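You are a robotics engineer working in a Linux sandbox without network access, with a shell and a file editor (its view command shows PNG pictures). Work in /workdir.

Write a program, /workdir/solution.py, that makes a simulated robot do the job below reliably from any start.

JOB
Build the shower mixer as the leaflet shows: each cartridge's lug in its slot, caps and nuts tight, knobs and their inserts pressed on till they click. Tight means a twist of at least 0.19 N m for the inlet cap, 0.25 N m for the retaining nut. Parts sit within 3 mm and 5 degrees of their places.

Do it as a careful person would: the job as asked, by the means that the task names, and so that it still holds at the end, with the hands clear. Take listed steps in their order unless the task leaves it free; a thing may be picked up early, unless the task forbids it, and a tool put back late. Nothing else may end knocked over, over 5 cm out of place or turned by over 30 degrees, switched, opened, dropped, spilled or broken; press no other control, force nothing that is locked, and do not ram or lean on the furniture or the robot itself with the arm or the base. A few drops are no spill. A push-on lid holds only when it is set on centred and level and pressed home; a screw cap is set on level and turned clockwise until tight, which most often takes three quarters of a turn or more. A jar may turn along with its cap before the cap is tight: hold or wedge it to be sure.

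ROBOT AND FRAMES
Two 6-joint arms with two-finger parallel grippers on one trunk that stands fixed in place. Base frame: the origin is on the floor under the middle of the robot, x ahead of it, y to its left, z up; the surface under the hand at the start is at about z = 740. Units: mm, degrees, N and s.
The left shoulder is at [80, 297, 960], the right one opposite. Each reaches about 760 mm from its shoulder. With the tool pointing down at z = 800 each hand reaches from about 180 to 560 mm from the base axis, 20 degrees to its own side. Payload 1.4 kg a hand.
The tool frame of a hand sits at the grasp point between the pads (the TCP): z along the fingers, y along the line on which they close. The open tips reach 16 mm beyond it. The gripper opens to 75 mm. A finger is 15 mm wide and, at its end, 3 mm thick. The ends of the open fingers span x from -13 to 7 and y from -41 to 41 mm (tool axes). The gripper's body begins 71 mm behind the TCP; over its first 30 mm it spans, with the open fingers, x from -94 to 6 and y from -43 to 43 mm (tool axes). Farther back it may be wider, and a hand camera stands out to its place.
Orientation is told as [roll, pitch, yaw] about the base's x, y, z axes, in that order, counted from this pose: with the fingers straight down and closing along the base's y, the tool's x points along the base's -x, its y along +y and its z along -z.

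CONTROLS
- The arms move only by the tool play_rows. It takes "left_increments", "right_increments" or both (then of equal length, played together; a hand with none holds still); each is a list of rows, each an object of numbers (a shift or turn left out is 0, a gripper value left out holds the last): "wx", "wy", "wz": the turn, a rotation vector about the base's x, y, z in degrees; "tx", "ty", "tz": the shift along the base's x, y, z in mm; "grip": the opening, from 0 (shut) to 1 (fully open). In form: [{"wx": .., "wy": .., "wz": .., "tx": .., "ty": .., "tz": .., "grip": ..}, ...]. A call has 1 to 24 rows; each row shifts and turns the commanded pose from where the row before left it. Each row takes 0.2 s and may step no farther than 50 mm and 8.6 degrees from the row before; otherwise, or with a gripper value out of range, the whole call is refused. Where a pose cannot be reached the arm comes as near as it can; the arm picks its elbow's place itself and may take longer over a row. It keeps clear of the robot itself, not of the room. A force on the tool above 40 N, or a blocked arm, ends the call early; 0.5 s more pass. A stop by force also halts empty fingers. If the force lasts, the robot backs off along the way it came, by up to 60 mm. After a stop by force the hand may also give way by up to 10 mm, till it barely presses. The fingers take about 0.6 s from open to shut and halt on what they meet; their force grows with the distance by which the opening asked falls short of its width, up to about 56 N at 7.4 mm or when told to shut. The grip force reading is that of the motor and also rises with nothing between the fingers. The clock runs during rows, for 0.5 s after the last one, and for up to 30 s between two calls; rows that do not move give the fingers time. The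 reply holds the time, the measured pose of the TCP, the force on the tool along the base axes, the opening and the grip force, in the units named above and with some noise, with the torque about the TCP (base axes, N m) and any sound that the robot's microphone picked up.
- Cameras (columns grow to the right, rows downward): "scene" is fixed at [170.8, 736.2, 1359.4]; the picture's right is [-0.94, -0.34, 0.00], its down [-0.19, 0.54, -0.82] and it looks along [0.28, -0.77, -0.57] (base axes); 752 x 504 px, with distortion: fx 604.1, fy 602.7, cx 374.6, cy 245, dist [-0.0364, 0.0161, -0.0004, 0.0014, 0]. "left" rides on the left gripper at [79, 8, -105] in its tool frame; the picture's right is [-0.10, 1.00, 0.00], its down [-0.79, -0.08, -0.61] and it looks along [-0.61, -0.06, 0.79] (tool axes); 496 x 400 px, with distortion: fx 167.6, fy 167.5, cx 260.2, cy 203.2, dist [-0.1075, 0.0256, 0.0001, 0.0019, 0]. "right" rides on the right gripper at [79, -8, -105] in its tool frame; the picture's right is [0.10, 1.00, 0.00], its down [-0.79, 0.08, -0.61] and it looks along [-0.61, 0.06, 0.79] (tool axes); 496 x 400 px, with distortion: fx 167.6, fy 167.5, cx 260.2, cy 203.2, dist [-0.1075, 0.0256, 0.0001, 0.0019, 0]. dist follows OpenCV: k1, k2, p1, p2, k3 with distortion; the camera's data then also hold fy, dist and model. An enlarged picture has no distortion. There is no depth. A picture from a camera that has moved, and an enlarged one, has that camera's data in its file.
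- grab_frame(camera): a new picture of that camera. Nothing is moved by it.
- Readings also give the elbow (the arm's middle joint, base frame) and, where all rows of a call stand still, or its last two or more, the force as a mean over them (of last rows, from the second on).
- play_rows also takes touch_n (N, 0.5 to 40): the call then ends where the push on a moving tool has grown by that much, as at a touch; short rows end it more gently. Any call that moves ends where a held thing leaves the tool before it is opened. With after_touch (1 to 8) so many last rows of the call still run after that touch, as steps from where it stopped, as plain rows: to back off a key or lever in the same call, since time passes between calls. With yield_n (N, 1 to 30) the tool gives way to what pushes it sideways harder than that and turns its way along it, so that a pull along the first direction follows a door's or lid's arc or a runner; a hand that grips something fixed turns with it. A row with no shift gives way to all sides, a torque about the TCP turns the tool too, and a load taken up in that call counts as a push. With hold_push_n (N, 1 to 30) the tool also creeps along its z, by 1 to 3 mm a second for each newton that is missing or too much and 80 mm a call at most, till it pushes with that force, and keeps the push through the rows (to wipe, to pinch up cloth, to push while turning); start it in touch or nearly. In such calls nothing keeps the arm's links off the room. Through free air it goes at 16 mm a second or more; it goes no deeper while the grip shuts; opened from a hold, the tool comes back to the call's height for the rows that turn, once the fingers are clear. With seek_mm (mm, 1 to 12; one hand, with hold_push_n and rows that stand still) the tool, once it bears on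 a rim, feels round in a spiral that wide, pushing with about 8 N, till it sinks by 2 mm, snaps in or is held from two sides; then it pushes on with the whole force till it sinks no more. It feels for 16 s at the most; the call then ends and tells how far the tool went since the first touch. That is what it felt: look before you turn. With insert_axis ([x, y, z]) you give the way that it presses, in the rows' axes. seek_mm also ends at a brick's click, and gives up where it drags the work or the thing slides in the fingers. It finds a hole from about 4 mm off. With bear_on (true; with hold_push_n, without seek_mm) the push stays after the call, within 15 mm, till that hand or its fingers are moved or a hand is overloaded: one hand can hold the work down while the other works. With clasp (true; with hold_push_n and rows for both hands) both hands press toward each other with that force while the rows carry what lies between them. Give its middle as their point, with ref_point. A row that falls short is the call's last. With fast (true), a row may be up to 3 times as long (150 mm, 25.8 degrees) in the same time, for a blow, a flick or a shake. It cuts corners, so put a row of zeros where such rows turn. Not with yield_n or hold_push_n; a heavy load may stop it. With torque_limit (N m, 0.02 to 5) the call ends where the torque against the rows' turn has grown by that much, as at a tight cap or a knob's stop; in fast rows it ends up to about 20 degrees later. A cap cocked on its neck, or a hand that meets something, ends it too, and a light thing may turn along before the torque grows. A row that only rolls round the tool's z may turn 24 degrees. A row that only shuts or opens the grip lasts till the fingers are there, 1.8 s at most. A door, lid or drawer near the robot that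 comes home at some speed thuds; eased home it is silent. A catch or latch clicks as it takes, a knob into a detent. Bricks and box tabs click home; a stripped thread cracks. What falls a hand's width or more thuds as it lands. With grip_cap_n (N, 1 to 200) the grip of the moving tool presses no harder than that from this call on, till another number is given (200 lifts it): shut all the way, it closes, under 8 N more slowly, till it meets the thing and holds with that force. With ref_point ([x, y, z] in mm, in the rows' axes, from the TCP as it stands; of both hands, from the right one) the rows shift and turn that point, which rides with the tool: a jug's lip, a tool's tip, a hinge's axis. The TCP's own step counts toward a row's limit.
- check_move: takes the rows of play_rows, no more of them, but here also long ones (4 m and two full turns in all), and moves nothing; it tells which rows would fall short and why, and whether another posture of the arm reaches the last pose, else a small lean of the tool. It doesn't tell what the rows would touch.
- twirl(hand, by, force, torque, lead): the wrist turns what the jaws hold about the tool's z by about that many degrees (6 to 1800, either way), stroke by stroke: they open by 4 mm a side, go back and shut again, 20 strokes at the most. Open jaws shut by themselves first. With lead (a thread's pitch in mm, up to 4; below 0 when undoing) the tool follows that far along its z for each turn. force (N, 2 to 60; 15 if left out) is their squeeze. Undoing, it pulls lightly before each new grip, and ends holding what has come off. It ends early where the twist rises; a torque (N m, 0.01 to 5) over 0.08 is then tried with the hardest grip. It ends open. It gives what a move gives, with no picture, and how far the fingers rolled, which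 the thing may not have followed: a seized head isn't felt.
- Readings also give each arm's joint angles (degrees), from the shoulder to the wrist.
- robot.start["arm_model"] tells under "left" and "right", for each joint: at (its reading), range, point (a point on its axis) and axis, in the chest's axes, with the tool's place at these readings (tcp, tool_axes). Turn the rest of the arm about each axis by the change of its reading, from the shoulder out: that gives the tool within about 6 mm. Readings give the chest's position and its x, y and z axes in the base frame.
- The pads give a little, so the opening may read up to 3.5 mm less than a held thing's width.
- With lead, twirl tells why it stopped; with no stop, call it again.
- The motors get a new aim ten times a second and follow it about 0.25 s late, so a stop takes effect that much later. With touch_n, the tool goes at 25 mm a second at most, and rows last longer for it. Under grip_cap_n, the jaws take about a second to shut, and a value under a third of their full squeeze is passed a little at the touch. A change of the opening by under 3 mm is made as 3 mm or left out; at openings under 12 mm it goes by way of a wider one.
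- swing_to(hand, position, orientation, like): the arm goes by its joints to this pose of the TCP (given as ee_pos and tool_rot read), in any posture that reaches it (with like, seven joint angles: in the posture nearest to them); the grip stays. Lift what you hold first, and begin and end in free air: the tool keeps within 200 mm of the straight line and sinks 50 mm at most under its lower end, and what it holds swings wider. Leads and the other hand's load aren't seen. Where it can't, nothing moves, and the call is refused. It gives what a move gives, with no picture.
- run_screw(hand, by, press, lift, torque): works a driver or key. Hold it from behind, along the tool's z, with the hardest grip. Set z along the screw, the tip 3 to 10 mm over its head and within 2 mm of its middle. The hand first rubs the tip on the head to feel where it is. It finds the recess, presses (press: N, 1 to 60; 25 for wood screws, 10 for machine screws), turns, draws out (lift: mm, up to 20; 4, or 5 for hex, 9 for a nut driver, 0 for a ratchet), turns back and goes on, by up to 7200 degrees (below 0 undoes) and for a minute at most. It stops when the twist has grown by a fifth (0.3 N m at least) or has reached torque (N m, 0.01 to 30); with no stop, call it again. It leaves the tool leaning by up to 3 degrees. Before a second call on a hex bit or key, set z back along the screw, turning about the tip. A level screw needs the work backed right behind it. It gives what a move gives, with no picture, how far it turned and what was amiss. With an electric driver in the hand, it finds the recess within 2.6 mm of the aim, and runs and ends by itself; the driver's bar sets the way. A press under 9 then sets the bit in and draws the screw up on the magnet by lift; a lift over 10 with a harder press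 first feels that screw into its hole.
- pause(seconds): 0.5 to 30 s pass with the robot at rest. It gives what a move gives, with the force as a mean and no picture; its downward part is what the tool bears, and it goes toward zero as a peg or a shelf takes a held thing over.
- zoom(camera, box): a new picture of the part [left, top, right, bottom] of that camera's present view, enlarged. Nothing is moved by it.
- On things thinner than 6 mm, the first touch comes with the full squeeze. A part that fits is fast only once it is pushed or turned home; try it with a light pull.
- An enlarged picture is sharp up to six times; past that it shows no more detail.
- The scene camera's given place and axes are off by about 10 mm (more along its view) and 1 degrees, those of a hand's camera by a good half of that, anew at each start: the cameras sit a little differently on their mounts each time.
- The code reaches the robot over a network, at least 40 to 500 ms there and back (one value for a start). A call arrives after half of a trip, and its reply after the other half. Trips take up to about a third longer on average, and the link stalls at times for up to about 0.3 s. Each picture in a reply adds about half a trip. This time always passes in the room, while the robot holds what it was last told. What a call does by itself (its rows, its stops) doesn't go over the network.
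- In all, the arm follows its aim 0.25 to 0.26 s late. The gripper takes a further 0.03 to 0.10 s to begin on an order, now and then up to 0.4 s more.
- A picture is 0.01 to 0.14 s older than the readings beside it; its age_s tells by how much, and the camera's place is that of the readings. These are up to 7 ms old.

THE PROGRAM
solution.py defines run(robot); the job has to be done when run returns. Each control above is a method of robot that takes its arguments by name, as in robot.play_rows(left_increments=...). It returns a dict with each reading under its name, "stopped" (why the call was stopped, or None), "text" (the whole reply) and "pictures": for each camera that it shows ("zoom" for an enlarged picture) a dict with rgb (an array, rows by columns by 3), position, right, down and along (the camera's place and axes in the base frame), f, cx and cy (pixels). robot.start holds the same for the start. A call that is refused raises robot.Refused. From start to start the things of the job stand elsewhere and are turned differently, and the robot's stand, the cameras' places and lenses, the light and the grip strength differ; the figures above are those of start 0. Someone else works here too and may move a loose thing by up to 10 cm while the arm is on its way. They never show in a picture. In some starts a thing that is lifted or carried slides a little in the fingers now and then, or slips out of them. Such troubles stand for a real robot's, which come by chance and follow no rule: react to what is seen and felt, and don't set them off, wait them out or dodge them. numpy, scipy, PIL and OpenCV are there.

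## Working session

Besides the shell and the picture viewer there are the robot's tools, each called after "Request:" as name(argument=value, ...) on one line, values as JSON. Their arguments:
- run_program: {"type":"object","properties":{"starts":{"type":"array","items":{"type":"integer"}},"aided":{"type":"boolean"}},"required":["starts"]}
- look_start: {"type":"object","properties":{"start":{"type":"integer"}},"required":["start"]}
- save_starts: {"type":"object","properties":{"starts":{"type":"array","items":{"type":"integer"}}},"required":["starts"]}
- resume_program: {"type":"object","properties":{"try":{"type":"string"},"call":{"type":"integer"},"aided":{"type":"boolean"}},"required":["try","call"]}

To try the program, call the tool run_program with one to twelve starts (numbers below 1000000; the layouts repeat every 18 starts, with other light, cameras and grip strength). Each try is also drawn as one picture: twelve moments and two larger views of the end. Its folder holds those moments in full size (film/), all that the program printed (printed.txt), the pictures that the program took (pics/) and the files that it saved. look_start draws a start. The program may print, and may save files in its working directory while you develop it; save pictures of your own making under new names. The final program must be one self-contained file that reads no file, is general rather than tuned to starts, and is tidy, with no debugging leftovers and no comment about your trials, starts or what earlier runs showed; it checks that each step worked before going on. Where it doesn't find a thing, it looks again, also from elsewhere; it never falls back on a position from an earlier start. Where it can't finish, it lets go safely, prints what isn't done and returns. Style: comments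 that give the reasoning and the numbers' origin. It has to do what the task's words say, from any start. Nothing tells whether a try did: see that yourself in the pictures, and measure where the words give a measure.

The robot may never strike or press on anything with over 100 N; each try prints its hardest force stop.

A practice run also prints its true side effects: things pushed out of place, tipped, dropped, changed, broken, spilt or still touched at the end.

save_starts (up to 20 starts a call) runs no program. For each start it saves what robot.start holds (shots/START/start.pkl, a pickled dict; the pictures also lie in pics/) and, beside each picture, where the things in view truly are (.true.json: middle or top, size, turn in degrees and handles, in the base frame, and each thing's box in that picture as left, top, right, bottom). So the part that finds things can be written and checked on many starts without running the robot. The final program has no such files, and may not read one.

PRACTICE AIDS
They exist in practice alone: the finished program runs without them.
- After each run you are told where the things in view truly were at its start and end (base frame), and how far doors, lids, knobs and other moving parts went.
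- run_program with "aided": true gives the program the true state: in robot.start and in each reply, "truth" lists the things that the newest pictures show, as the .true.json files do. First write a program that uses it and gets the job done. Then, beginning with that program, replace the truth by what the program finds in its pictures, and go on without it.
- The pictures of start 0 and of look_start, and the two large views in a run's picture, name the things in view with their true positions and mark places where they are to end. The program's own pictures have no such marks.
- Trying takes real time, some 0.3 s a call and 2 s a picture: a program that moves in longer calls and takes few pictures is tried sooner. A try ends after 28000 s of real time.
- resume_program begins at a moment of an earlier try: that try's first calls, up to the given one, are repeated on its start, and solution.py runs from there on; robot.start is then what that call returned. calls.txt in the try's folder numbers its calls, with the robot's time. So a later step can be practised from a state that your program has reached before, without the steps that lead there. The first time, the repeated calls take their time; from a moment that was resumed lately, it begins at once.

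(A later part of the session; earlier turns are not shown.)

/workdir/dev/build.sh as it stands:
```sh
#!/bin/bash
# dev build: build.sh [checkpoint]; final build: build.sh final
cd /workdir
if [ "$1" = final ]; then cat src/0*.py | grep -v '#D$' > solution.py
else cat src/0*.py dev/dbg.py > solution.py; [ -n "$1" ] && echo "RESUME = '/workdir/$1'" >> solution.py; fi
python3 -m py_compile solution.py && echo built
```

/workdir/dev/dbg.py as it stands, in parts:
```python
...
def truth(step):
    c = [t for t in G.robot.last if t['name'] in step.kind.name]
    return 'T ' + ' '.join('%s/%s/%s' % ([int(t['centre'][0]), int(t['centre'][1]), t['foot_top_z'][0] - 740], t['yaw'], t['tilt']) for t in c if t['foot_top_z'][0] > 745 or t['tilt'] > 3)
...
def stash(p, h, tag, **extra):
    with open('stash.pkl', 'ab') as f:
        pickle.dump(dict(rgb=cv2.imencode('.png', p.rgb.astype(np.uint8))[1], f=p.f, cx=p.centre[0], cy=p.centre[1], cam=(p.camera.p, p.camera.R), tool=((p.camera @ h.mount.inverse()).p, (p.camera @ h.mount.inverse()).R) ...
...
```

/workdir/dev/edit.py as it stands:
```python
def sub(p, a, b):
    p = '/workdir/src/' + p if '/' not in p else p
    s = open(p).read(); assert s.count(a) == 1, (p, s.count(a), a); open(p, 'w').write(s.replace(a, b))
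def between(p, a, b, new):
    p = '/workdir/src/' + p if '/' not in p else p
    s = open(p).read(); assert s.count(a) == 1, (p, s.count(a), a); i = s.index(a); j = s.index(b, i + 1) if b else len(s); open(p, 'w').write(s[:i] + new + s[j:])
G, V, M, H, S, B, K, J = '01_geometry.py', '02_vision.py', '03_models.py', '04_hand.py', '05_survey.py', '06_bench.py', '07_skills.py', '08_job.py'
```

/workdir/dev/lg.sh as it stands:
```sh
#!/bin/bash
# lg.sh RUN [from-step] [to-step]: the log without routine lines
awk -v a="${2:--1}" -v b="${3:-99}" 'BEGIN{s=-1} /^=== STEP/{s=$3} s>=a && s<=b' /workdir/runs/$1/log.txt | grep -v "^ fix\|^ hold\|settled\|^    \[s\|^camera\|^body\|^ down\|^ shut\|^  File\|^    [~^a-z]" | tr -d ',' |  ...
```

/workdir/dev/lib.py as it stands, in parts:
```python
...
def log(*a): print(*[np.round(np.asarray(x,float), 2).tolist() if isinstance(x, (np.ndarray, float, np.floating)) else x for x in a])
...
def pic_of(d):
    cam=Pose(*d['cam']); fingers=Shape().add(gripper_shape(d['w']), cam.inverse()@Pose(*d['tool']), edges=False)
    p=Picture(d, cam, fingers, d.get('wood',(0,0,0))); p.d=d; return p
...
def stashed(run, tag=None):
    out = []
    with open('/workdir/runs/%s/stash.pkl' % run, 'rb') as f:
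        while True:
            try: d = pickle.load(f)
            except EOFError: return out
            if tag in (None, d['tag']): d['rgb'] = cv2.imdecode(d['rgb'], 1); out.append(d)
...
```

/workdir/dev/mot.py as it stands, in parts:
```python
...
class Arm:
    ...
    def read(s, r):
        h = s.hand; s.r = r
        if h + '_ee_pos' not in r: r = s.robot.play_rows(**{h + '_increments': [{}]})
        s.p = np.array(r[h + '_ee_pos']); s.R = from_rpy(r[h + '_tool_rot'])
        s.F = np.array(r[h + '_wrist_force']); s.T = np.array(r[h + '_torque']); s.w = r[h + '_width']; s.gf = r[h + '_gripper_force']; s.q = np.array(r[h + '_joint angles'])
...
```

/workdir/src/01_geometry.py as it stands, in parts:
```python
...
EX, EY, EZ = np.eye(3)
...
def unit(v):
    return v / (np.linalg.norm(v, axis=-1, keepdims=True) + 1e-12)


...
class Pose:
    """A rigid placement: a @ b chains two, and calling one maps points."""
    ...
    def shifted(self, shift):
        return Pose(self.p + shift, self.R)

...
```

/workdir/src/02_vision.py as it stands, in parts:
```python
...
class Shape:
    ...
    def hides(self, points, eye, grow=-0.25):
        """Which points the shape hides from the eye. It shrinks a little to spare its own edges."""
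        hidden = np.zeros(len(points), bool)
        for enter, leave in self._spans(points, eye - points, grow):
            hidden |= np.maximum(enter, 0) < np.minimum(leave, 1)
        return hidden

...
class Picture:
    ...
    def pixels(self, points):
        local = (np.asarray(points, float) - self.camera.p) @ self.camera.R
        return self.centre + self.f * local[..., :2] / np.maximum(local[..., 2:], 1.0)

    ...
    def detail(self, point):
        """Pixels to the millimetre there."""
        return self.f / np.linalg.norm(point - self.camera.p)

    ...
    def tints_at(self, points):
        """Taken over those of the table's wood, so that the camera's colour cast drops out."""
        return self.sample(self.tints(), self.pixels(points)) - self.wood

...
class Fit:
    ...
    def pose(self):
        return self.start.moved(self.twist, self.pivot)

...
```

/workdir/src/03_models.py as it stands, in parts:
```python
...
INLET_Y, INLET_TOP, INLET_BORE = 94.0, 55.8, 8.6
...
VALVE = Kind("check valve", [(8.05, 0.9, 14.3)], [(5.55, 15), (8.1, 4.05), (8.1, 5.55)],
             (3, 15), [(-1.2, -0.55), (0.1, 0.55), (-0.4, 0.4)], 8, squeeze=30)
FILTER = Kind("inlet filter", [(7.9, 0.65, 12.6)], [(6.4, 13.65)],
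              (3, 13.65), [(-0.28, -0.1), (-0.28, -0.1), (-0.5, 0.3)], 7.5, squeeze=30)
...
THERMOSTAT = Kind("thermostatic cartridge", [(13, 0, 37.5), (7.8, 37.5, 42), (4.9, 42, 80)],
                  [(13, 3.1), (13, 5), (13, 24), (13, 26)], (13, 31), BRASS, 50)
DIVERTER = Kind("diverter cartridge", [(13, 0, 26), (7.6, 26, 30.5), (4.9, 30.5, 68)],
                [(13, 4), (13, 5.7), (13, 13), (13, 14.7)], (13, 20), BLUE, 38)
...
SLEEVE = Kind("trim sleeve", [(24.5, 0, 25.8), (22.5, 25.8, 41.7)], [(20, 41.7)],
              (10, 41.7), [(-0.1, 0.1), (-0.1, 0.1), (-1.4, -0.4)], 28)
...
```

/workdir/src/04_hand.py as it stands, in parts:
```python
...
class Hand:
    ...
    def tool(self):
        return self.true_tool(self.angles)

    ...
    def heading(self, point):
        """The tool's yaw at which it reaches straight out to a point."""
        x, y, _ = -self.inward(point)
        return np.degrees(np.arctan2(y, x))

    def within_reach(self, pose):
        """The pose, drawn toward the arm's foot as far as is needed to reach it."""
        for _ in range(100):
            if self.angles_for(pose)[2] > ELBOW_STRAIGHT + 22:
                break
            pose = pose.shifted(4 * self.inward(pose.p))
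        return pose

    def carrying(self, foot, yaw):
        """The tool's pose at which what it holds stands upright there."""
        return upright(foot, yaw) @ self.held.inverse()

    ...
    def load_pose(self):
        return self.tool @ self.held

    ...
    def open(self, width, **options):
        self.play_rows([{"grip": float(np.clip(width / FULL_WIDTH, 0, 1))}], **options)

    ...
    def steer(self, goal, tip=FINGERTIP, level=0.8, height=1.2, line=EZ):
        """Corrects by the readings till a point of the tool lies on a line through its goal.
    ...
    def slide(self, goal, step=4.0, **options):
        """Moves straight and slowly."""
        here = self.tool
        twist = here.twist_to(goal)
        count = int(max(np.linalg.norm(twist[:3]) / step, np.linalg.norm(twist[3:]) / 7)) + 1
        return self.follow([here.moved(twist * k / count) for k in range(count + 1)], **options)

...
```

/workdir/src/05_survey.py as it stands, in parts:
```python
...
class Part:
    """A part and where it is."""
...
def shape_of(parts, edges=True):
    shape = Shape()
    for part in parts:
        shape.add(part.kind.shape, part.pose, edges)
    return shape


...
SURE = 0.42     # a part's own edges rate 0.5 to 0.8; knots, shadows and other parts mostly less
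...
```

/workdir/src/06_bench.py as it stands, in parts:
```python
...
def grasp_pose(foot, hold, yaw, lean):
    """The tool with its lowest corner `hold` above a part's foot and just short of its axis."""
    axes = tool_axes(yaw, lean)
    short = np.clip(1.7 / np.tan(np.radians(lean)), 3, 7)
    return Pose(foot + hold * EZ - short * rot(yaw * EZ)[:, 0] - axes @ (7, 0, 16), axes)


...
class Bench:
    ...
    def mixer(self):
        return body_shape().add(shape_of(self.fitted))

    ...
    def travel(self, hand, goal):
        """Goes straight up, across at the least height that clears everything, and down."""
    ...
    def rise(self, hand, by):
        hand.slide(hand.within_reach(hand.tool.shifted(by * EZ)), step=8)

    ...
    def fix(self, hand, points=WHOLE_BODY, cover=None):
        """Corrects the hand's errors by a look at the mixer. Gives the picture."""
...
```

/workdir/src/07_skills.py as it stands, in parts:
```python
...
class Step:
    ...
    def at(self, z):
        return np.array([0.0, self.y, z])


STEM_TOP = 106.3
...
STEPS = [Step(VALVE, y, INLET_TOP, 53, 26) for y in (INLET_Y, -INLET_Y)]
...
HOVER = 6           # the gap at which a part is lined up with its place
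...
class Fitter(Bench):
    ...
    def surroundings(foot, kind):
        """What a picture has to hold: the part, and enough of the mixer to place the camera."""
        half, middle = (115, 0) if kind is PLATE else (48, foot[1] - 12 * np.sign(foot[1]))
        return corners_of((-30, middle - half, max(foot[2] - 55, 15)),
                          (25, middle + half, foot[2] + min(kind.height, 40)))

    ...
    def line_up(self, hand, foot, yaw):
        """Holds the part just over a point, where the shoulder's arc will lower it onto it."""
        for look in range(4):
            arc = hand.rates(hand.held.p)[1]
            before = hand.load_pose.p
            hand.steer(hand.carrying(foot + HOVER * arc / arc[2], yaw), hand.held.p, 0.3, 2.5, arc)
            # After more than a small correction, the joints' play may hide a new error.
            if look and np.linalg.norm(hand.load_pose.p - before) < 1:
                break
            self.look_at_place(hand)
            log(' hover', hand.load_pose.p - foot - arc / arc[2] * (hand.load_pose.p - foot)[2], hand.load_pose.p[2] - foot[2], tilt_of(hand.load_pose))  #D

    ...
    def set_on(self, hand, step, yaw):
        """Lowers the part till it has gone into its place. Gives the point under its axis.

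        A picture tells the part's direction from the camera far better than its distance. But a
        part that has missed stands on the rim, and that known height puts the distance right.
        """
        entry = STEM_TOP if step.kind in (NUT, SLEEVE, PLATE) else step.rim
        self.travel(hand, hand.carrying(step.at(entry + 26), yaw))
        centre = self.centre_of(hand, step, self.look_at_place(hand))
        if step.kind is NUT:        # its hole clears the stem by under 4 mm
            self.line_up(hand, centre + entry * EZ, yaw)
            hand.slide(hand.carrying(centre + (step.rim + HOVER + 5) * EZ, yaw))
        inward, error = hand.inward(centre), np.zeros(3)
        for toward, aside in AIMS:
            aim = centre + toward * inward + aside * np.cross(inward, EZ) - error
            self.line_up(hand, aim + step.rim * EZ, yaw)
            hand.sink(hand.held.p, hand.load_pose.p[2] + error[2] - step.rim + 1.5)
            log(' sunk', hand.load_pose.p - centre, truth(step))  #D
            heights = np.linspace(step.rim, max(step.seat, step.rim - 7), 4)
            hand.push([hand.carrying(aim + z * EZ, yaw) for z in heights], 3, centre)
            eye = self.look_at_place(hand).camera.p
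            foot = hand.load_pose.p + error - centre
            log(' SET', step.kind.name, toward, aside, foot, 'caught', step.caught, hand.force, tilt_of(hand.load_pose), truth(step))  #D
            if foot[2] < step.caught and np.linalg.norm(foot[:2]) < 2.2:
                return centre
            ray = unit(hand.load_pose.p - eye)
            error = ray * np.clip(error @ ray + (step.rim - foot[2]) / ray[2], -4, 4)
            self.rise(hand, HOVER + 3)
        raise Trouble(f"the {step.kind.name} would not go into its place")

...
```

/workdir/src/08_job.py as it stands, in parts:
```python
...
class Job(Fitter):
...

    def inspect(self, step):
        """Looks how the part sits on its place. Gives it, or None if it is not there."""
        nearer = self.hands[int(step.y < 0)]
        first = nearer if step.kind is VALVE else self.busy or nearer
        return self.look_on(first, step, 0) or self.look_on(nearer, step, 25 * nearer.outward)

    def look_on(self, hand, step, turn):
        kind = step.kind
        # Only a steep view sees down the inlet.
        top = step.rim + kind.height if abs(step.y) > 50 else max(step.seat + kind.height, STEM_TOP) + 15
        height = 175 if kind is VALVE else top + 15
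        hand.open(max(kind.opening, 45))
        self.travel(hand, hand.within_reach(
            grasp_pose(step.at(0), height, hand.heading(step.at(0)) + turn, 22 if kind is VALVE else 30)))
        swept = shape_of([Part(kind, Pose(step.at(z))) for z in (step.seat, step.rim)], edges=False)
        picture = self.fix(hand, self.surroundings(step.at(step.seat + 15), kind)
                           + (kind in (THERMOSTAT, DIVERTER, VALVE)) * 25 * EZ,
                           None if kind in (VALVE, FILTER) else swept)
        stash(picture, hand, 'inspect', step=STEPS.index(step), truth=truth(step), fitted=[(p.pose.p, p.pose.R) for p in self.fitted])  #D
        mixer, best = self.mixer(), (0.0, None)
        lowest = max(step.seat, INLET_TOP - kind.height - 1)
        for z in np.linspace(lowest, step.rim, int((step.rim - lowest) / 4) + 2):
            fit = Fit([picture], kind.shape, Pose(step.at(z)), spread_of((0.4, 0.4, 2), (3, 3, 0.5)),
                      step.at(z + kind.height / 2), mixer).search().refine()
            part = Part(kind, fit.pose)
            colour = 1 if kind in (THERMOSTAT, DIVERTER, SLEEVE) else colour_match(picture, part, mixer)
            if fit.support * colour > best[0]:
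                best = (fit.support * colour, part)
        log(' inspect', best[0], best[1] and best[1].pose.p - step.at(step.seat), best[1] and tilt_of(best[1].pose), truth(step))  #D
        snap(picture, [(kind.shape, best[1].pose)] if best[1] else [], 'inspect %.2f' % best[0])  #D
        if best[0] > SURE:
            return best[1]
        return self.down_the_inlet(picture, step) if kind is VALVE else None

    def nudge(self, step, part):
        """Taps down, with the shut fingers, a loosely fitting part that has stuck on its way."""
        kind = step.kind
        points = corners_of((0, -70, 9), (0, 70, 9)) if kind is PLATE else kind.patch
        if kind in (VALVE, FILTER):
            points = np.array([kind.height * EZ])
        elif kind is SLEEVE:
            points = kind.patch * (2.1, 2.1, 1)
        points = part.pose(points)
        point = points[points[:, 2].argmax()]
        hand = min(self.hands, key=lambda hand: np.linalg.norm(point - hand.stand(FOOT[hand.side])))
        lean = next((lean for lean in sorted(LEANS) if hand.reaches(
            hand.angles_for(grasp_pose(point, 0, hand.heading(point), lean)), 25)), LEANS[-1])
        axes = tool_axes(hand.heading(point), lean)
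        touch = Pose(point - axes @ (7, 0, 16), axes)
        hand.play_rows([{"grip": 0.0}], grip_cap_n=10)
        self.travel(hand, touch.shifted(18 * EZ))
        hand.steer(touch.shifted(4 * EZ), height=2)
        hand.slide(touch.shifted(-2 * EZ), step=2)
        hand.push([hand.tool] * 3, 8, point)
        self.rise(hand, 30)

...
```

```bash
cd /workdir && sed -n 150,332p src/02_vision.py
```

```text
        values = cv2.remap(image, grid, None, cv2.INTER_LINEAR, borderMode=cv2.BORDER_REPLICATE)
        return values.reshape(uv.shape[:-1] + image.shape[2:])

    def tints(self):
        """The logs of red over green, of green over blue and of green, at each pixel."""
        if "tints" not in self._cache:
            logs = np.log(cv2.GaussianBlur(self.rgb, (0, 0), 0.8) + 10)
            self._cache["tints"] = np.dstack([-np.diff(logs, axis=2), logs[..., 1]])
        return self._cache["tints"]

    def tints_at(self, points):
        """Taken over those of the table's wood, so that the camera's colour cast drops out."""
        return self.sample(self.tints(), self.pixels(points)) - self.wood

    def gradients(self, blur):
        """Colour gradients. Taking the root evens out the grain between light and dark."""
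        if blur not in self._cache:
            smooth = cv2.GaussianBlur(np.sqrt(self.rgb + 8), (0, 0), blur)
            self._cache[blur] = [cv2.Sobel(smooth, -1, *d, scale=1 / 8) for d in ((1, 0), (0, 1))]
        return self._cache[blur]

    def nearest_edges(self, uv, normals, spread):
        """How far along each normal the likeliest edge lies, and how sure that is (0 to 1)."""
        step = max(0.5, spread / 3)
        offsets = np.arange(-9, 10) * step
        along = np.stack([-normals[:, 1], normals[:, 0]], 1)[:, None]
        across = normals[:, None]
        at = uv[:, None] + offsets[:, None] * across
        gx, gy = (sum(self.sample(g, at + k * along) for k in (-1.5, 0, 1.5)) / 3
                  for g in self.gradients(0.8 if spread < 2.5 else 1.5))
        power = np.maximum(np.linalg.norm(gx * across[..., :1] + gy * across[..., 1:], axis=2)
                           - np.linalg.norm(gx * along[..., :1] + gy * along[..., 1:], axis=2), 0)
        before, here, after = power[:, :-2], power[:, 1:-1], power[:, 2:]
        where = offsets[1:-1] + step * np.clip(
            0.5 * (before - after) / np.minimum(before - 2 * here + after, -1e-6), -0.5, 0.5)
        clear = here ** 2 / (here ** 2 + GRAIN ** 2) * np.sqrt(np.minimum(here / (6 * GRAIN), 1))
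        weight = clear * ((here >= before) & (here > after)) * np.exp(-0.5 * (where / spread) ** 2)
        total = weight.sum(1)
        return (weight * where).sum(1) / (total + 1e-9), total / (total + 0.25)

    def edge_maps(self):
        """For eight directions: how clearly an edge runs across that direction at each pixel."""
        if "maps" not in self._cache:
            gx, gy = self.gradients(1.0)
            maps = []
            for angle in np.arange(8) * np.pi / 8:
                c, s = float(np.cos(angle)), float(np.sin(angle))
                power = np.maximum(np.linalg.norm(gx * c + gy * s, axis=2)
                                   - 1.5 * np.linalg.norm(gy * c - gx * s, axis=2), 0)
                maps.append(cv2.GaussianBlur(power / (power + GRAIN), (0, 0), 1.2))
            self._cache["maps"] = np.array(maps)
        return self._cache["maps"]

    def place_scores(self, points, tangents, shifts):
        """How well the edge points lie on edges when all are moved by each of the shifts."""
        bins = self._bins(self.normals(points, tangents)[1])
        local = ((points - self.camera.p) @ self.camera.R)[:, None] + shifts @ self.camera.R
        uv = np.rint(self.centre + self.f * local[..., :2] / local[..., 2:]).astype(int)
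        uv = np.clip(uv, 0, self.size - 1)
        return self.edge_maps()[bins[:, None], uv[..., 1], uv[..., 0]].mean(0)

    @staticmethod
    def _bins(normals):
        return np.round(np.arctan2(normals[:, 1], normals[:, 0]) * 8 / np.pi).astype(int) % 8

    def shift_scores(self, uv, normals, reach):
        """How well the edge points lie on edges when all are shifted by up to `reach` pixels."""
        maps = np.pad(self.edge_maps(), ((0, 0), (reach, reach), (reach, reach)))
        scores = np.zeros((2 * reach + 1, 2 * reach + 1), np.float32)
        for b, (x, y) in zip(self._bins(normals), np.round(uv).astype(int)):
            scores += maps[b, y:y + 2 * reach + 1, x:x + 2 * reach + 1]
        return scores / len(uv)


GRAIN = 0.12    # the gradient that the cameras' grain and the wood's figure reach on their own


class Fit:
    """Lays a shape's edges on pictures, starting from a pose with a known covariance.

    The covariance is that of a twist about `pivot`. `cover` is a shape, in the pictures' frame,
    behind which edges are ignored. Gives pose, twist, information (the inverse covariance that
    the pictures alone yield), count (of edge points) and support (the share found on an edge).
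    """

    def __init__(self, pictures, shape, pose, covariance, pivot, cover=None):
        self.pictures, self.shape, self.start = pictures, shape, pose
        self.pivot, self.cover = pivot, cover or Shape()
        self.covariance, self.prior = covariance, np.linalg.inv(covariance)
        self.twist, self.information = np.zeros(6), np.zeros((6, 6))
        self.support, self.count = 0.0, 0

    @property
    def pose(self):
        return self.start.moved(self.twist, self.pivot)

    def _edges(self, picture, gap):
        """The shape's visible edge points, `gap` pixels apart, in its own frame."""
        pose, eye = self.pose, picture.camera.p
        points, tangents = self.shape.edges(pose.inverse()(eye), gap / picture.detail(pose.p))
        keep = picture.shows(pose(points))
        keep[keep] = ~self.cover.hides(pose(points[keep]), eye, 1.0)
        return points[keep], tangents[keep]

    def _slopes(self, picture, points):
        """How the points' pixels change with the twist."""
        arm = points - self.pivot - self.twist[:3]
        moves = [np.tile(e, (len(points), 1)) for e in np.eye(3)]
        moves += [np.radians(np.cross(e, arm)) for e in np.eye(3)]
        uv = picture.pixels(points)
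        return np.stack([(picture.pixels(points + 0.01 * m) - uv) / 0.01 for m in moves], -1)

    def search(self, tries=1):
        """Slides the edges over the first picture, for an error too large for refine.

        With several tries it also varies what a slide cannot mend, such as distance and roll.
        """
        picture = self.pictures[0]
        points, tangents = self._edges(picture, 5)
        if len(points) < 10:
            return self
        slopes = self._slopes(picture, self.pose(points))
        slide = slopes.mean(0)
        spread = slide @ self.covariance @ slide.T
        gain = self.covariance @ slide.T @ np.linalg.inv(spread)
        reach = int(np.clip(3 * np.sqrt(np.linalg.eigvalsh(spread)[-1]), 4, 120))
        shifts = np.stack(np.meshgrid(*[np.arange(-reach, reach + 1)] * 2), -1)
        unlikely = np.einsum("...i,ij,...j", shifts, np.linalg.inv(spread), shifts)
        values, vectors = np.linalg.eigh(self.covariance - gain @ slide @ self.covariance)
        root = vectors * np.sqrt(np.maximum(values, 0))
        modes = root @ np.linalg.svd((slopes - slide).reshape(-1, 6) @ root, False)[2][:2].T
        steps = np.linspace(-2, 2, tries) if tries > 1 else [0]
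        best = -np.inf
        for amounts in itertools.product(steps, steps):
            twist = modes @ amounts
            pose = self.start.moved(twist, self.pivot)
            seen = picture.shows(pose(points))
            if seen.sum() < 10:
                continue
            scores = picture.shift_scores(
                *picture.normals(pose(points[seen]), tangents[seen] @ pose.R.T), reach)
            # The penalty only breaks ties: three standard deviations cost about a twentieth.
            scores = scores * seen.mean() - 0.005 * (unlikely + np.dot(amounts, amounts))
            if scores.max() > best:
                best = scores.max()
                self.twist = twist + gain @ shifts.reshape(-1, 2)[scores.argmax()]
        return self

    def refine(self, spreads=(4, 2.5, 1.6, 1.1)):
        """Pulls each edge point to the nearest edge, within a shrinking spread of pixels."""
        for spread in spreads:
            edges = [self._edges(picture, 3) for picture in self.pictures]
            self.count = sum(len(points) for points, _ in edges)
            if self.count < 10:
                self.support = 0.0
                return self
            for _ in range(4):
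                rows, misses, weights, pose = [], [], [], self.pose
                for picture, (points, tangents) in zip(self.pictures, edges):
                    if len(points):
                        uv, normals = picture.normals(pose(points), tangents @ pose.R.T)
                        miss, weight = picture.nearest_edges(uv, normals, spread)
                        slopes = self._slopes(picture, pose(points))
                        rows.append(np.einsum("ni,nij->nj", normals, slopes))
                        misses.append(miss)
                        weights.append(weight)
                rows, miss, weight = map(np.concatenate, (rows, misses, weights))
                # Neighbouring points share their errors (chamfers, highlights), so together
                # they count as no more than 60 measurements of 0.7 pixels each.
                trust = weight * min(1.0, 60 / (weight.sum() + 1e-9)) / 0.7 ** 2
                self.information = rows.T @ (rows * trust[:, None])
                self.twist = self.twist + np.linalg.solve(
                    self.information + self.prior,
                    rows.T @ (trust * miss) - self.prior @ self.twist)
            self.support = weight.mean()
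        return self


def spread_of(shift, turn):
    """The covariance of a twist with these standard deviations along and about x, y and z."""
    return np.diag(np.r_[np.broadcast_to(shift, 3), np.broadcast_to(turn, 3)].astype(float) ** 2)
```

```bash
cd /workdir && dev/lg.sh 044_start2 1 | head -120; ls runs/044_start2 | head -100 | tr '\n' ' '
```

```text
=== STEP 1 check valve call 129 time 202.7 cpu 23.52
PICK check valve [-188.05 -88.39 0.0] right 30 31.01 20.02 0.94
 see check valve 0.75 [-0.79 -0.35 1.49 -0.23 -0.15 0.0]
 see check valve 0.75 [0.54 -1.26 -0.02 -0.12 -0.13 0.0]
   steered 1 [0.44 -1.42 -1.43] 0.39
   steered 5 [-0.53 -0.24 0.61] 0.77
   steered 11 [-0.46 -0.19 -1.54] 0.24
 hover [-0.58 -1.22 0.0] 7.74 0.16
   UNSTEERED [-1.49 0.23 -2.41] 0.47
 hover [-1.08 -1.87 0.0] 6.47 0.2
   steered 3 [-0.28 0.15 -0.69] 0.31
 hover [0.29 -1.06 0.0] 6.62 0.3
   steered 5 [-0.23 -0.32 -0.8] 0.6
 hover [-0.49 0.86 0.0] 6.71 0.7
 sunk [-0.34 1.59 55.84] T [571 -53 55.0]/122.0/1 [570 134 26.0]/41.0/0
 SET check valve 0 0 [-2.16 -1.35 50.75] caught 53 [1.1 0.2 2.3] 0.2 T [570 -54 49.0]/122.0/1 [570 134 26.0]/41.0/0
   steered 4 [0.04 -0.03 0.36] 0.13
 hover [1.07 0.09 0.0] 4.99 0.17
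   steered 13 [0.54 -0.02 1.65] 0.58
 hover [0.02 -0.2 0.0] 4.02 0.56
   steered 0 [0.54 0.45 1.98] 0.56
 sunk [5.65 1.48 57.17] T [576 -51 56.0]/122.0/1 [570 134 26.0]/41.0/0
 SET check valve 0 0 [2.62 0.94 59.41] caught 53 [-0.8 0.2 1.5] 1.12 T [576 -51 56.0]/122.0/1 [570 134 26.0]/41.0/0
   steered 5 [0.58 0.28 1.78] 0.17
 hover [-0.8 -1.02 0.0] 3.91 0.15
   steered 11 [-0.06 -0.16 -1.04] 0.47
 hover [-0.15 -0.0 0.0] 7.05 0.31
   steered 0 [-0.18 -0.14 -1.05] 0.5
 sunk [-1.89 -0.16 56.39] T [569 -54 55.0]/122.0/0 [570 134 26.0]/41.0/0
 SET check valve 0 0 [1.25 -0.07 48.9] caught 53 [1.4 0.4 -0.7] 0.25 T [570 -54 49.0]/122.0/0 [570 134 26.0]/41.0/0
 inspect 0.0 [-1.57 -2.93 21.46] 19.28 T [570 -54 26.0]/122.0/0 [570 134 26.0]/41.0/0
 depth 0.18 [0.0 -94.0 27.0]
=== STEP 2 inlet filter call 240 time 360.1 cpu 30.8
PICK inlet filter [-53.62 -166.91 0.0] left 40 -40.51 -11.98 2.96
 see inlet filter 0.67 [4.8 -2.97 1.79 -0.31 -0.79 3.73]
 see inlet filter 0.64 [1.7 -0.41 -0.22 -0.27 -0.28 0.04]
   steered 2 [1.85 0.11 1.67] 0.63
   steered 4 [-0.5 0.55 0.49] 0.8
   steered 10 [0.28 0.14 1.48] 0.37
 hover [1.51 -0.11 0.0] 4.95 0.27
   steered 6 [0.37 -0.13 2.2] 0.44
 hover [0.63 -0.28 0.0] 4.4 0.45
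   steered 5 [0.86 -0.11 2.1] 0.7
 hover [0.19 -0.35 0.0] 3.99 0.7
   steered 3 [0.52 -0.16 1.93] 0.6
 sunk [-0.57 0.65 53.24] T [570 133 53.0]/46.0/2
 SET inlet filter 0 0 [-1.42 0.37 51.89] caught 53 [-0.3 -0.3 -0.6] 0.33 T [571 133 50.0]/46.0/1
 inspect 0.56 [0.18 -1.11 4.15] 14.15 T [570 135 41.0]/40.0/0
   steered 5 [0.07 -0.33 -1.47] 0.18
 inspect 0.11 [0.37 -0.11 13.07] 4.79 T [570 135 41.0]/40.0/0
 inspect 0.62 [1.72 -0.09 5.54] 18.24 T [570 135 41.0]/40.0/0
   steered 2 [-0.18 -0.5 0.45] 1.22
 inspect 0.09 [1.65 1.35 13.87] 14.61 T [570 135 41.0]/40.0/0
 inspect 0.64 [1.78 0.65 5.33] 17.45 T [570 135 41.0]/40.0/0
   steered 5 [0.39 -0.2 1.09] 0.11
 inspect 0.1 [0.2 0.18 13.56] 2.45 T [570 135 41.0]/40.0/0
 inspect 0.66 [1.48 1.08 5.46] 16.43 T [570 135 41.0]/40.0/0
END Traceback (most recent call last):
          ~~~~~~~~~~~~~~~~^^
                     ^^^^^^^^^^^^^^^^^^^^^^^^^^^^^^
RuntimeError: dev stop

calls.txt ck0.pkl ck1.pkl ck2.pkl film film.png log.txt pics printed.txt s001.jpg s002.jpg s003.jpg s004.jpg s005.jpg s006.jpg s007.jpg s008.jpg s009.jpg s010.jpg s011.jpg s012.jpg s013.jpg s014.jpg s015.jpg s016.jpg s017.jpg s018.jpg s019.jpg s020.jpg s021.jpg s022.jpg s023.jpg s024.jpg s025.jpg s026.jpg s027.jpg s028.jpg s029.jpg s030.jpg s031.jpg s032.jpg s033.jpg s034.jpg s035.jpg s036.jpg s037.jpg s038.jpg solution.py stash.pkl 
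```

```bash
cd /workdir && grep -n -A0 "inspect" runs/044_start2/log.txt | head -3; grep -B0 -A1 " inspect" runs/044_start2/log.txt | grep "\[s" | tr -d '\n'; cat dev/show.py; python3 dev/show.py 044_start2 31 32 33 34
```

```text
55: inspect 0.0 [-1.55, -0.86, 21.45] 9.01 T [570, 134, 26.0]/41.0/0
--
131: inspect 0.0 [-1.57, -2.93, 21.46] 19.28 T [570, -54, 26.0]/122.0/0 [570, 134, 26.0]/41.0/0
    [s9]    [s24]    [s32]    [s33]    [s34]    [s35]    [s36]    [s37]    [s38]import sys, cv2, numpy as np
d = sys.argv[1]; ns = [int(a) for a in sys.argv[2:]]
ims = [cv2.imread('/workdir/runs/%s/s%03d.jpg' % (d, n)) for n in ns]
cols = min(len(ims), 3 if len(ims) != 4 else 2); h, w = ims[0].shape[:2]
s = min(1, 1500 / (cols * w)); w, h = int(w * s), int(h * s)
ims = [cv2.resize(i, (w, h), interpolation=cv2.INTER_AREA) for i in ims]
while len(ims) % cols: ims.append(np.zeros_like(ims[0]))
cv2.imwrite('/workdir/tmp/m.png', np.vstack([np.hstack(ims[i:i + cols]) for i in range(0, len(ims), cols)]))
```

View /workdir/tmp/m.png

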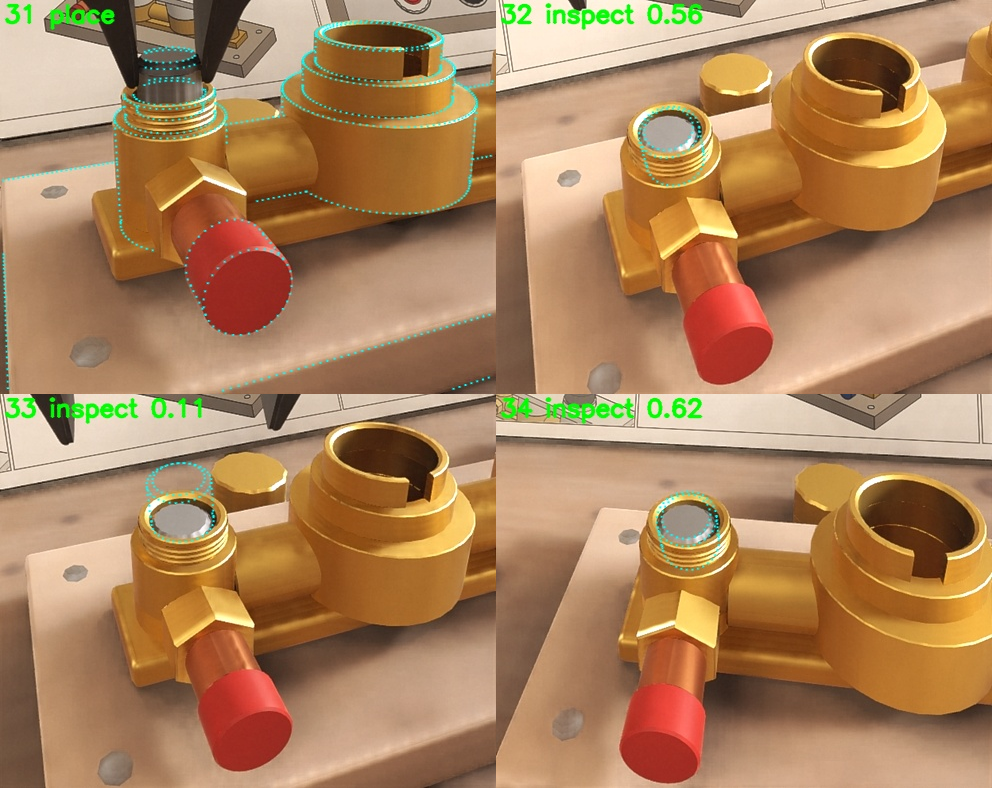

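```bash
cd /workdir && sed -n 1,149p src/02_vision.py | grep -n "def \|class " ; sed -n '/def hides/,/^    def [a-z]*(self, [a-z]*):$/p' src/02_vision.py | head -40; cat > tmp/i1.py <<'EOF'
exec(open('/workdir/dev/lib.py').read())
def down(picture, step):
    kind, eye = step.kind, picture.camera.p
    mouth = np.mgrid[-11:11:0.4, -11:11:0.4, 0:1].reshape(3, -1).T
    radii = np.linalg.norm(mouth, axis=1)
    mouth, radii = mouth[radii < 10.4] + step.at(INLET_TOP), radii[radii < 10.4]
    plastic = picture.tints_at(mouth)[:, :2].sum(1) < 0.05
    ends = mouth + (mouth - eye) * 0.3 * (radii < INLET_BORE)[:, None]
    zs = np.arange(step.seat - 2, INLET_TOP + 1, 0.5)
    sc = [np.sum((2.0 * plastic - 1)[shape_of([Part(kind, Pose(step.at(z)))]).hides(ends, eye)]) / len(mouth) for z in zs]
    return zs[np.argmax(sc)], max(sc), plastic.mean()
for s in range(3):
    for d in stashed('044_start%d' % s, 'inspect'):
        p = pic_of(d); st = STEPS[d['step']]
        e = p.camera.p - st.at(INLET_TOP)
        log(s, st.kind.name, st.y, 'elev', np.degrees(np.arctan2(e[2], np.hypot(*e[:2]))), *down(p, st), d['truth'])
EOF
python3 tmp/i1.py
```

```text
5:class Shape:
8:    def __init__(self):
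14:    def lathe(self, steps, marks=(), at=(0, 0, 0), axis=EZ, edges=True):
23:    def block(self, corners):
27:    def box(self, low, high, edges=True):
34:    def add(self, other, pose=Pose(), edges=True):
45:    def _spans(self, start, step, grow):
62:    def hides(self, points, eye, grow=-0.25):
69:    def distance(self, points):
83:    def edges(self, eye, gap):
110:class Picture:
116:    def __init__(self, data, camera, fingers=None, wood=(0, 0, 0)):
123:    def pixels(self, points):
127:    def rays(self, pixels):
131:    def shows(self, points, margin=3):
137:    def detail(self, point):
141:    def normals(self, points, tangents):
148:    def sample(image, uv):
    def hides(self, points, eye, grow=-0.25):
        """Which points the shape hides from the eye. It shrinks a little to spare its own edges."""
        hidden = np.zeros(len(points), bool)
        for enter, leave in self._spans(points, eye - points, grow):
            hidden |= np.maximum(enter, 0) < np.minimum(leave, 1)
        return hidden

    def distance(self, points):
0 check valve 94.0 elev 64.43 27.5 0.23 0.27 T [570, 134, 26.0]/-83.0/0
0 check valve -94.0 elev 56.58 28.0 0.16 0.19 T [570, 134, 26.0]/-83.0/0 [570, -54, 26.0]/105.0/0
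0 inlet filter 94.0 elev 40.53 48.0 0.72 0.75 T [570, 134, 47.0]/29.0/9
0 inlet filter 94.0 elev 41.04 43.5 0.58 0.62 T [570, 134, 40.0]/29.0/8
0 inlet filter 94.0 elev 41.93 43.5 0.58 0.61 T [570, 134, 41.0]/29.0/5
0 inlet filter 94.0 elev 39.8 43.5 0.57 0.6 T [570, 134, 41.0]/29.0/4
1 check valve 94.0 elev 60.32 28.0 0.17 0.22 T [521, 84, 26.0]/-31.0/0
1 check valve -94.0 elev 62.74 29.5 0.23 0.28 T [520, -104, 26.0]/-17.0/0 [521, 84, 26.0]/-31.0/0
1 inlet filter 94.0 elev 45.61 54.5 0.71 0.75 T [519, 83, 52.0]/89.0/1
1 inlet filter 94.0 elev 37.18 42.0 0.46 0.52 T [519, 85, 41.0]/88.0/0
1 inlet filter 94.0 elev 37.07 42.5 0.47 0.51 T [519, 85, 41.0]/88.0/0
1 inlet filter 94.0 elev 35.69 42.0 0.46 0.51 T [519, 85, 41.0]/88.0/0
1 inlet filter 94.0 elev 41.08 42.0 0.49 0.53 T [519, 85, 41.0]/88.0/0
2 check valve 94.0 elev 57.2 27.0 0.12 0.18 T [570, 134, 26.0]/41.0/0
2 check valve -94.0 elev 51.7 24.5 -0.01 0.08 T [570, -54, 26.0]/122.0/0 [570, 134, 26.0]/41.0/0
2 inlet filter 94.0 elev 39.66 42.0 0.47 0.56 T [570, 135, 41.0]/40.0/0
2 inlet filter 94.0 elev 36.37 42.5 0.47 0.55 T [570, 135, 41.0]/40.0/0
2 inlet filter 94.0 elev 40.77 42.5 0.48 0.56 T [570, 135, 41.0]/40.0/0
2 inlet filter 94.0 elev 35.51 42.5 0.47 0.56 T [570, 135, 41.0]/40.0/0
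2 inlet filter 94.0 elev 40.95 42.5 0.5 0.57 T [570, 135, 41.0]/40.0/0
2 inlet filter 94.0 elev 36.62 42.5 0.48 0.57 T [570, 135, 41.0]/40.0/0
2 inlet filter 94.0 elev 41.33 42.5 0.51 0.58 T [570, 135, 41.0]/40.0/0
```

```bash
cd /workdir && sed -i 's/plastic = picture.tints_at(mouth)\[:, :2\].sum(1) < 0.05/plastic = picture.tints_at(mouth)[:, 1] < TH/' tmp/i1.py && for th in 0.3 0.2; do (echo "TH=$th"; cat tmp/i1.py) > tmp/i2.py; python3 tmp/i2.py | cut -c1-70 | awk 'NR<=9 || (NR>=14 && NR<=17)'; done; python3 - <<'EOF'
exec(open('/workdir/dev/lib.py').read())
ims=[]
for s in range(3):
    for d in stashed('044_start%d' % s, 'inspect')[:2]:
        p = pic_of(d); st = STEPS[d['step']]
        u = p.pixels(st.at(INLET_TOP)[None])[0].astype(int); r=int(14*p.detail(st.at(INLET_TOP)))
        ims.append(cv2.resize(p.rgb[u[1]-r:u[1]+r,u[0]-r:u[0]+r,::-1].astype(np.uint8),(200,200))[::-1,::-1])
cv2.imwrite('/workdir/tmp/m.png',np.hstack(ims))
EOF
```

```text
0 check valve 94.0 elev 64.43 29.0 0.32 0.4 T [570, 134, 26.0]/-83.0/0
0 check valve -94.0 elev 56.58 35.0 0.32 0.38 T [570, 134, 26.0]/-83.0
0 inlet filter 94.0 elev 40.53 48.0 0.75 0.83 T [570, 134, 47.0]/29.0/
0 inlet filter 94.0 elev 41.04 44.0 0.62 0.7 T [570, 134, 40.0]/29.0/8
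0 inlet filter 94.0 elev 41.93 44.0 0.6 0.68 T [570, 134, 41.0]/29.0/5
0 inlet filter 94.0 elev 39.8 43.5 0.59 0.67 T [570, 134, 41.0]/29.0/4
1 check valve 94.0 elev 60.32 29.0 0.24 0.29 T [521, 84, 26.0]/-31.0/0
1 check valve -94.0 elev 62.74 35.5 0.34 0.41 T [520, -104, 26.0]/-17.
1 inlet filter 94.0 elev 45.61 49.0 0.75 0.82 T [519, 83, 52.0]/89.0/1
2 check valve 94.0 elev 57.2 28.0 0.17 0.24 T [570, 134, 26.0]/41.0/0
2 check valve -94.0 elev 51.7 27.5 0.07 0.19 T [570, -54, 26.0]/122.0/
2 inlet filter 94.0 elev 39.66 43.0 0.53 0.66 T [570, 135, 41.0]/40.0/
2 inlet filter 94.0 elev 36.37 43.0 0.54 0.66 T [570, 135, 41.0]/40.0/
0 check valve 94.0 elev 64.43 28.5 0.23 0.3 T [570, 134, 26.0]/-83.0/0
0 check valve -94.0 elev 56.58 30.0 0.21 0.25 T [570, 134, 26.0]/-83.0
0 inlet filter 94.0 elev 40.53 48.0 0.75 0.79 T [570, 134, 47.0]/29.0/
0 inlet filter 94.0 elev 41.04 44.0 0.61 0.65 T [570, 134, 40.0]/29.0/
0 inlet filter 94.0 elev 41.93 43.5 0.59 0.64 T [570, 134, 41.0]/29.0/
0 inlet filter 94.0 elev 39.8 43.5 0.59 0.63 T [570, 134, 41.0]/29.0/4
1 check valve 94.0 elev 60.32 28.0 0.15 0.22 T [521, 84, 26.0]/-31.0/0
1 check valve -94.0 elev 62.74 32.0 0.27 0.34 T [520, -104, 26.0]/-17.
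1 inlet filter 94.0 elev 45.61 49.0 0.75 0.79 T [519, 83, 52.0]/89.0/1
2 check valve 94.0 elev 57.2 27.5 0.14 0.2 T [570, 134, 26.0]/41.0/0
2 check valve -94.0 elev 51.7 26.5 0.04 0.14 T [570, -54, 26.0]/122.0/
2 inlet filter 94.0 elev 39.66 42.5 0.51 0.61 T [570, 135, 41.0]/40.0/
2 inlet filter 94.0 elev 36.37 42.5 0.52 0.6 T [570, 135, 41.0]/40.0/0
```

View /workdir/tmp/m.png

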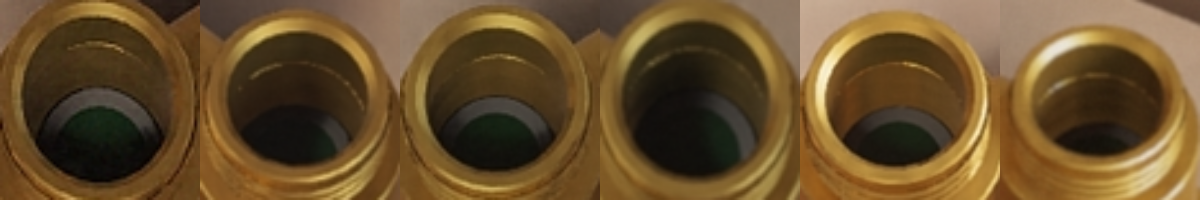

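```bash
cd /workdir && python3 - <<'EOF'
exec(open('dev/edit.py').read())
between(J, '''    @staticmethod
    def down_the_inlet''', '''    def inspect''', '''    @staticmethod
    def in_the_inlet(picture, step):
        """Finds a valve or filter, which has sunk too far to show edges, by the brass it hides."""
        eye, best, found = picture.camera.p, 0.03 if step.kind is VALVE else 0.33, None
        mouth = np.mgrid[-11:11:0.4, -11:11:0.4, 0:1].reshape(3, -1).T
        radii = np.linalg.norm(mouth, axis=1)
        mouth, radii = mouth[radii < 10.4] + step.at(INLET_TOP), radii[radii < 10.4]
        plastic = picture.tints_at(mouth)[:, :2].sum(1) < 0.1       # brass is far redder than blue
        ends = mouth + 0.3 * (mouth - eye) * (radii < INLET_BORE)[:, None]      # on down the bore
        for z in np.arange(step.seat - 1, INLET_TOP, 0.5):
            part = Part(step.kind, Pose(step.at(z)))
            score = np.sum(2.0 * plastic[shape_of([part]).hides(ends, eye)] - 1) / len(mouth)
            if score > best:
                # The dark gap round it makes it seem a millimetre higher than it is.
                best, found = score, Part(step.kind, Pose(step.at(z - 1)))
        log(' depth', best, found and found.pose.p, truth(step))  #D
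        return found

''')
between(J, '''    def look_on''', '''        mixer, best = self.mixer()''', '''    def look_on(self, hand, step, turn):
        kind = step.kind
        top = step.rim + kind.height if abs(step.y) > 50 else max(step.seat + kind.height, STEM_TOP) + 15
        height = 205 if kind is VALVE else top + 15     # only a steep view sees down the inlet
        hand.open(max(kind.opening, 45))
        self.travel(hand, hand.within_reach(
            grasp_pose(step.at(0), height, hand.heading(step.at(0)) + turn, 28)))
        swept = shape_of([Part(kind, Pose(step.at(z))) for z in (step.seat, step.rim)], edges=False)
        picture = self.fix(hand, self.surroundings(step.at(step.seat + 15), kind)
                           + (kind in (THERMOSTAT, DIVERTER, VALVE)) * 25 * EZ,
                           None if kind in (VALVE, FILTER) else swept)
        stash(picture, hand, 'inspect', step=STEPS.index(step), truth=truth(step), fitted=[(p.pose.p, p.pose.R) for p in self.fitted])  #D
        if kind in (VALVE, FILTER):
            return self.in_the_inlet(picture, step)
''')
sub(J, '''        lowest = max(step.seat, INLET_TOP - kind.height - 1)
        for z in np.linspace(lowest, step.rim, int((step.rim - lowest) / 4) + 2):''', '''        for z in np.linspace(step.seat, step.rim, int((step.rim - step.seat) / 4) + 2):''')
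sub(J, '''        if best[0] > SURE:
            return best[1]
        return self.down_the_inlet(picture, step) if kind is VALVE else None
''', '''        return best[1] if best[0] > SURE else None
''')
sub(J, '''        if kind in (VALVE, FILTER):
            points = np.array([kind.height * EZ])
        elif kind is SLEEVE:
            points = kind.patch * (2.1, 2.1, 1)
        points = part.pose(points)
        point = points[points[:, 2].argmax()]
''', '''        points = part.pose(kind.patch * (2.1, 2.1, 1) if kind is SLEEVE else points)
        point, over = points[points[:, 2].argmax()], 4
        if kind in (VALVE, FILTER):     # from as high as it can stand, to flush with the rim
            point, over = step.at(INLET_TOP), kind.height + 2
''')
sub(J, '''        self.travel(hand, touch.shifted(18 * EZ))
        hand.steer(touch.shifted(4 * EZ), height=2)
''', '''        self.travel(hand, touch.shifted((over + 12) * EZ))
        hand.steer(touch.shifted(over * EZ), height=2)
''')
sub(K, '''            if foot[2] < step.caught and np.linalg.norm(foot[:2]) < 2.2:
                return centre
            ray = unit(hand.load_pose.p - eye)
            error = ray * np.clip(error @ ray + (step.rim - foot[2]) / ray[2], -4, 4)
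            self.rise(hand, HOVER + 3)
''', '''            if foot[2] < step.rim - 3 and np.linalg.norm(foot[:2]) < 4:
                return centre
            ray, low = unit(hand.load_pose.p - eye), hand.tool.p[2]
            self.rise(hand, HOVER + 6)
            log('  pulled', hand.tool.p[2] - low, hand.force, truth(step))  #D
            if hand.tool.p[2] < low + 4.5 and np.linalg.norm(foot[:2]) < 4:
                hand.slide(hand.carrying(centre + foot[2] * EZ, yaw))
                return centre
            error = ray * np.clip(error @ ray + (step.rim - foot[2]) / ray[2], -3, 3)
''')
sub(K, "hand.held.p, 0.3, 2.5, arc)", "hand.held.p, 0.4, 2.5, arc)")
sub(K, "foot, 'caught', step.caught, hand.force", "foot, 'rim', step.rim, hand.force")
EOF
dev/build.sh
```

```text
built
```

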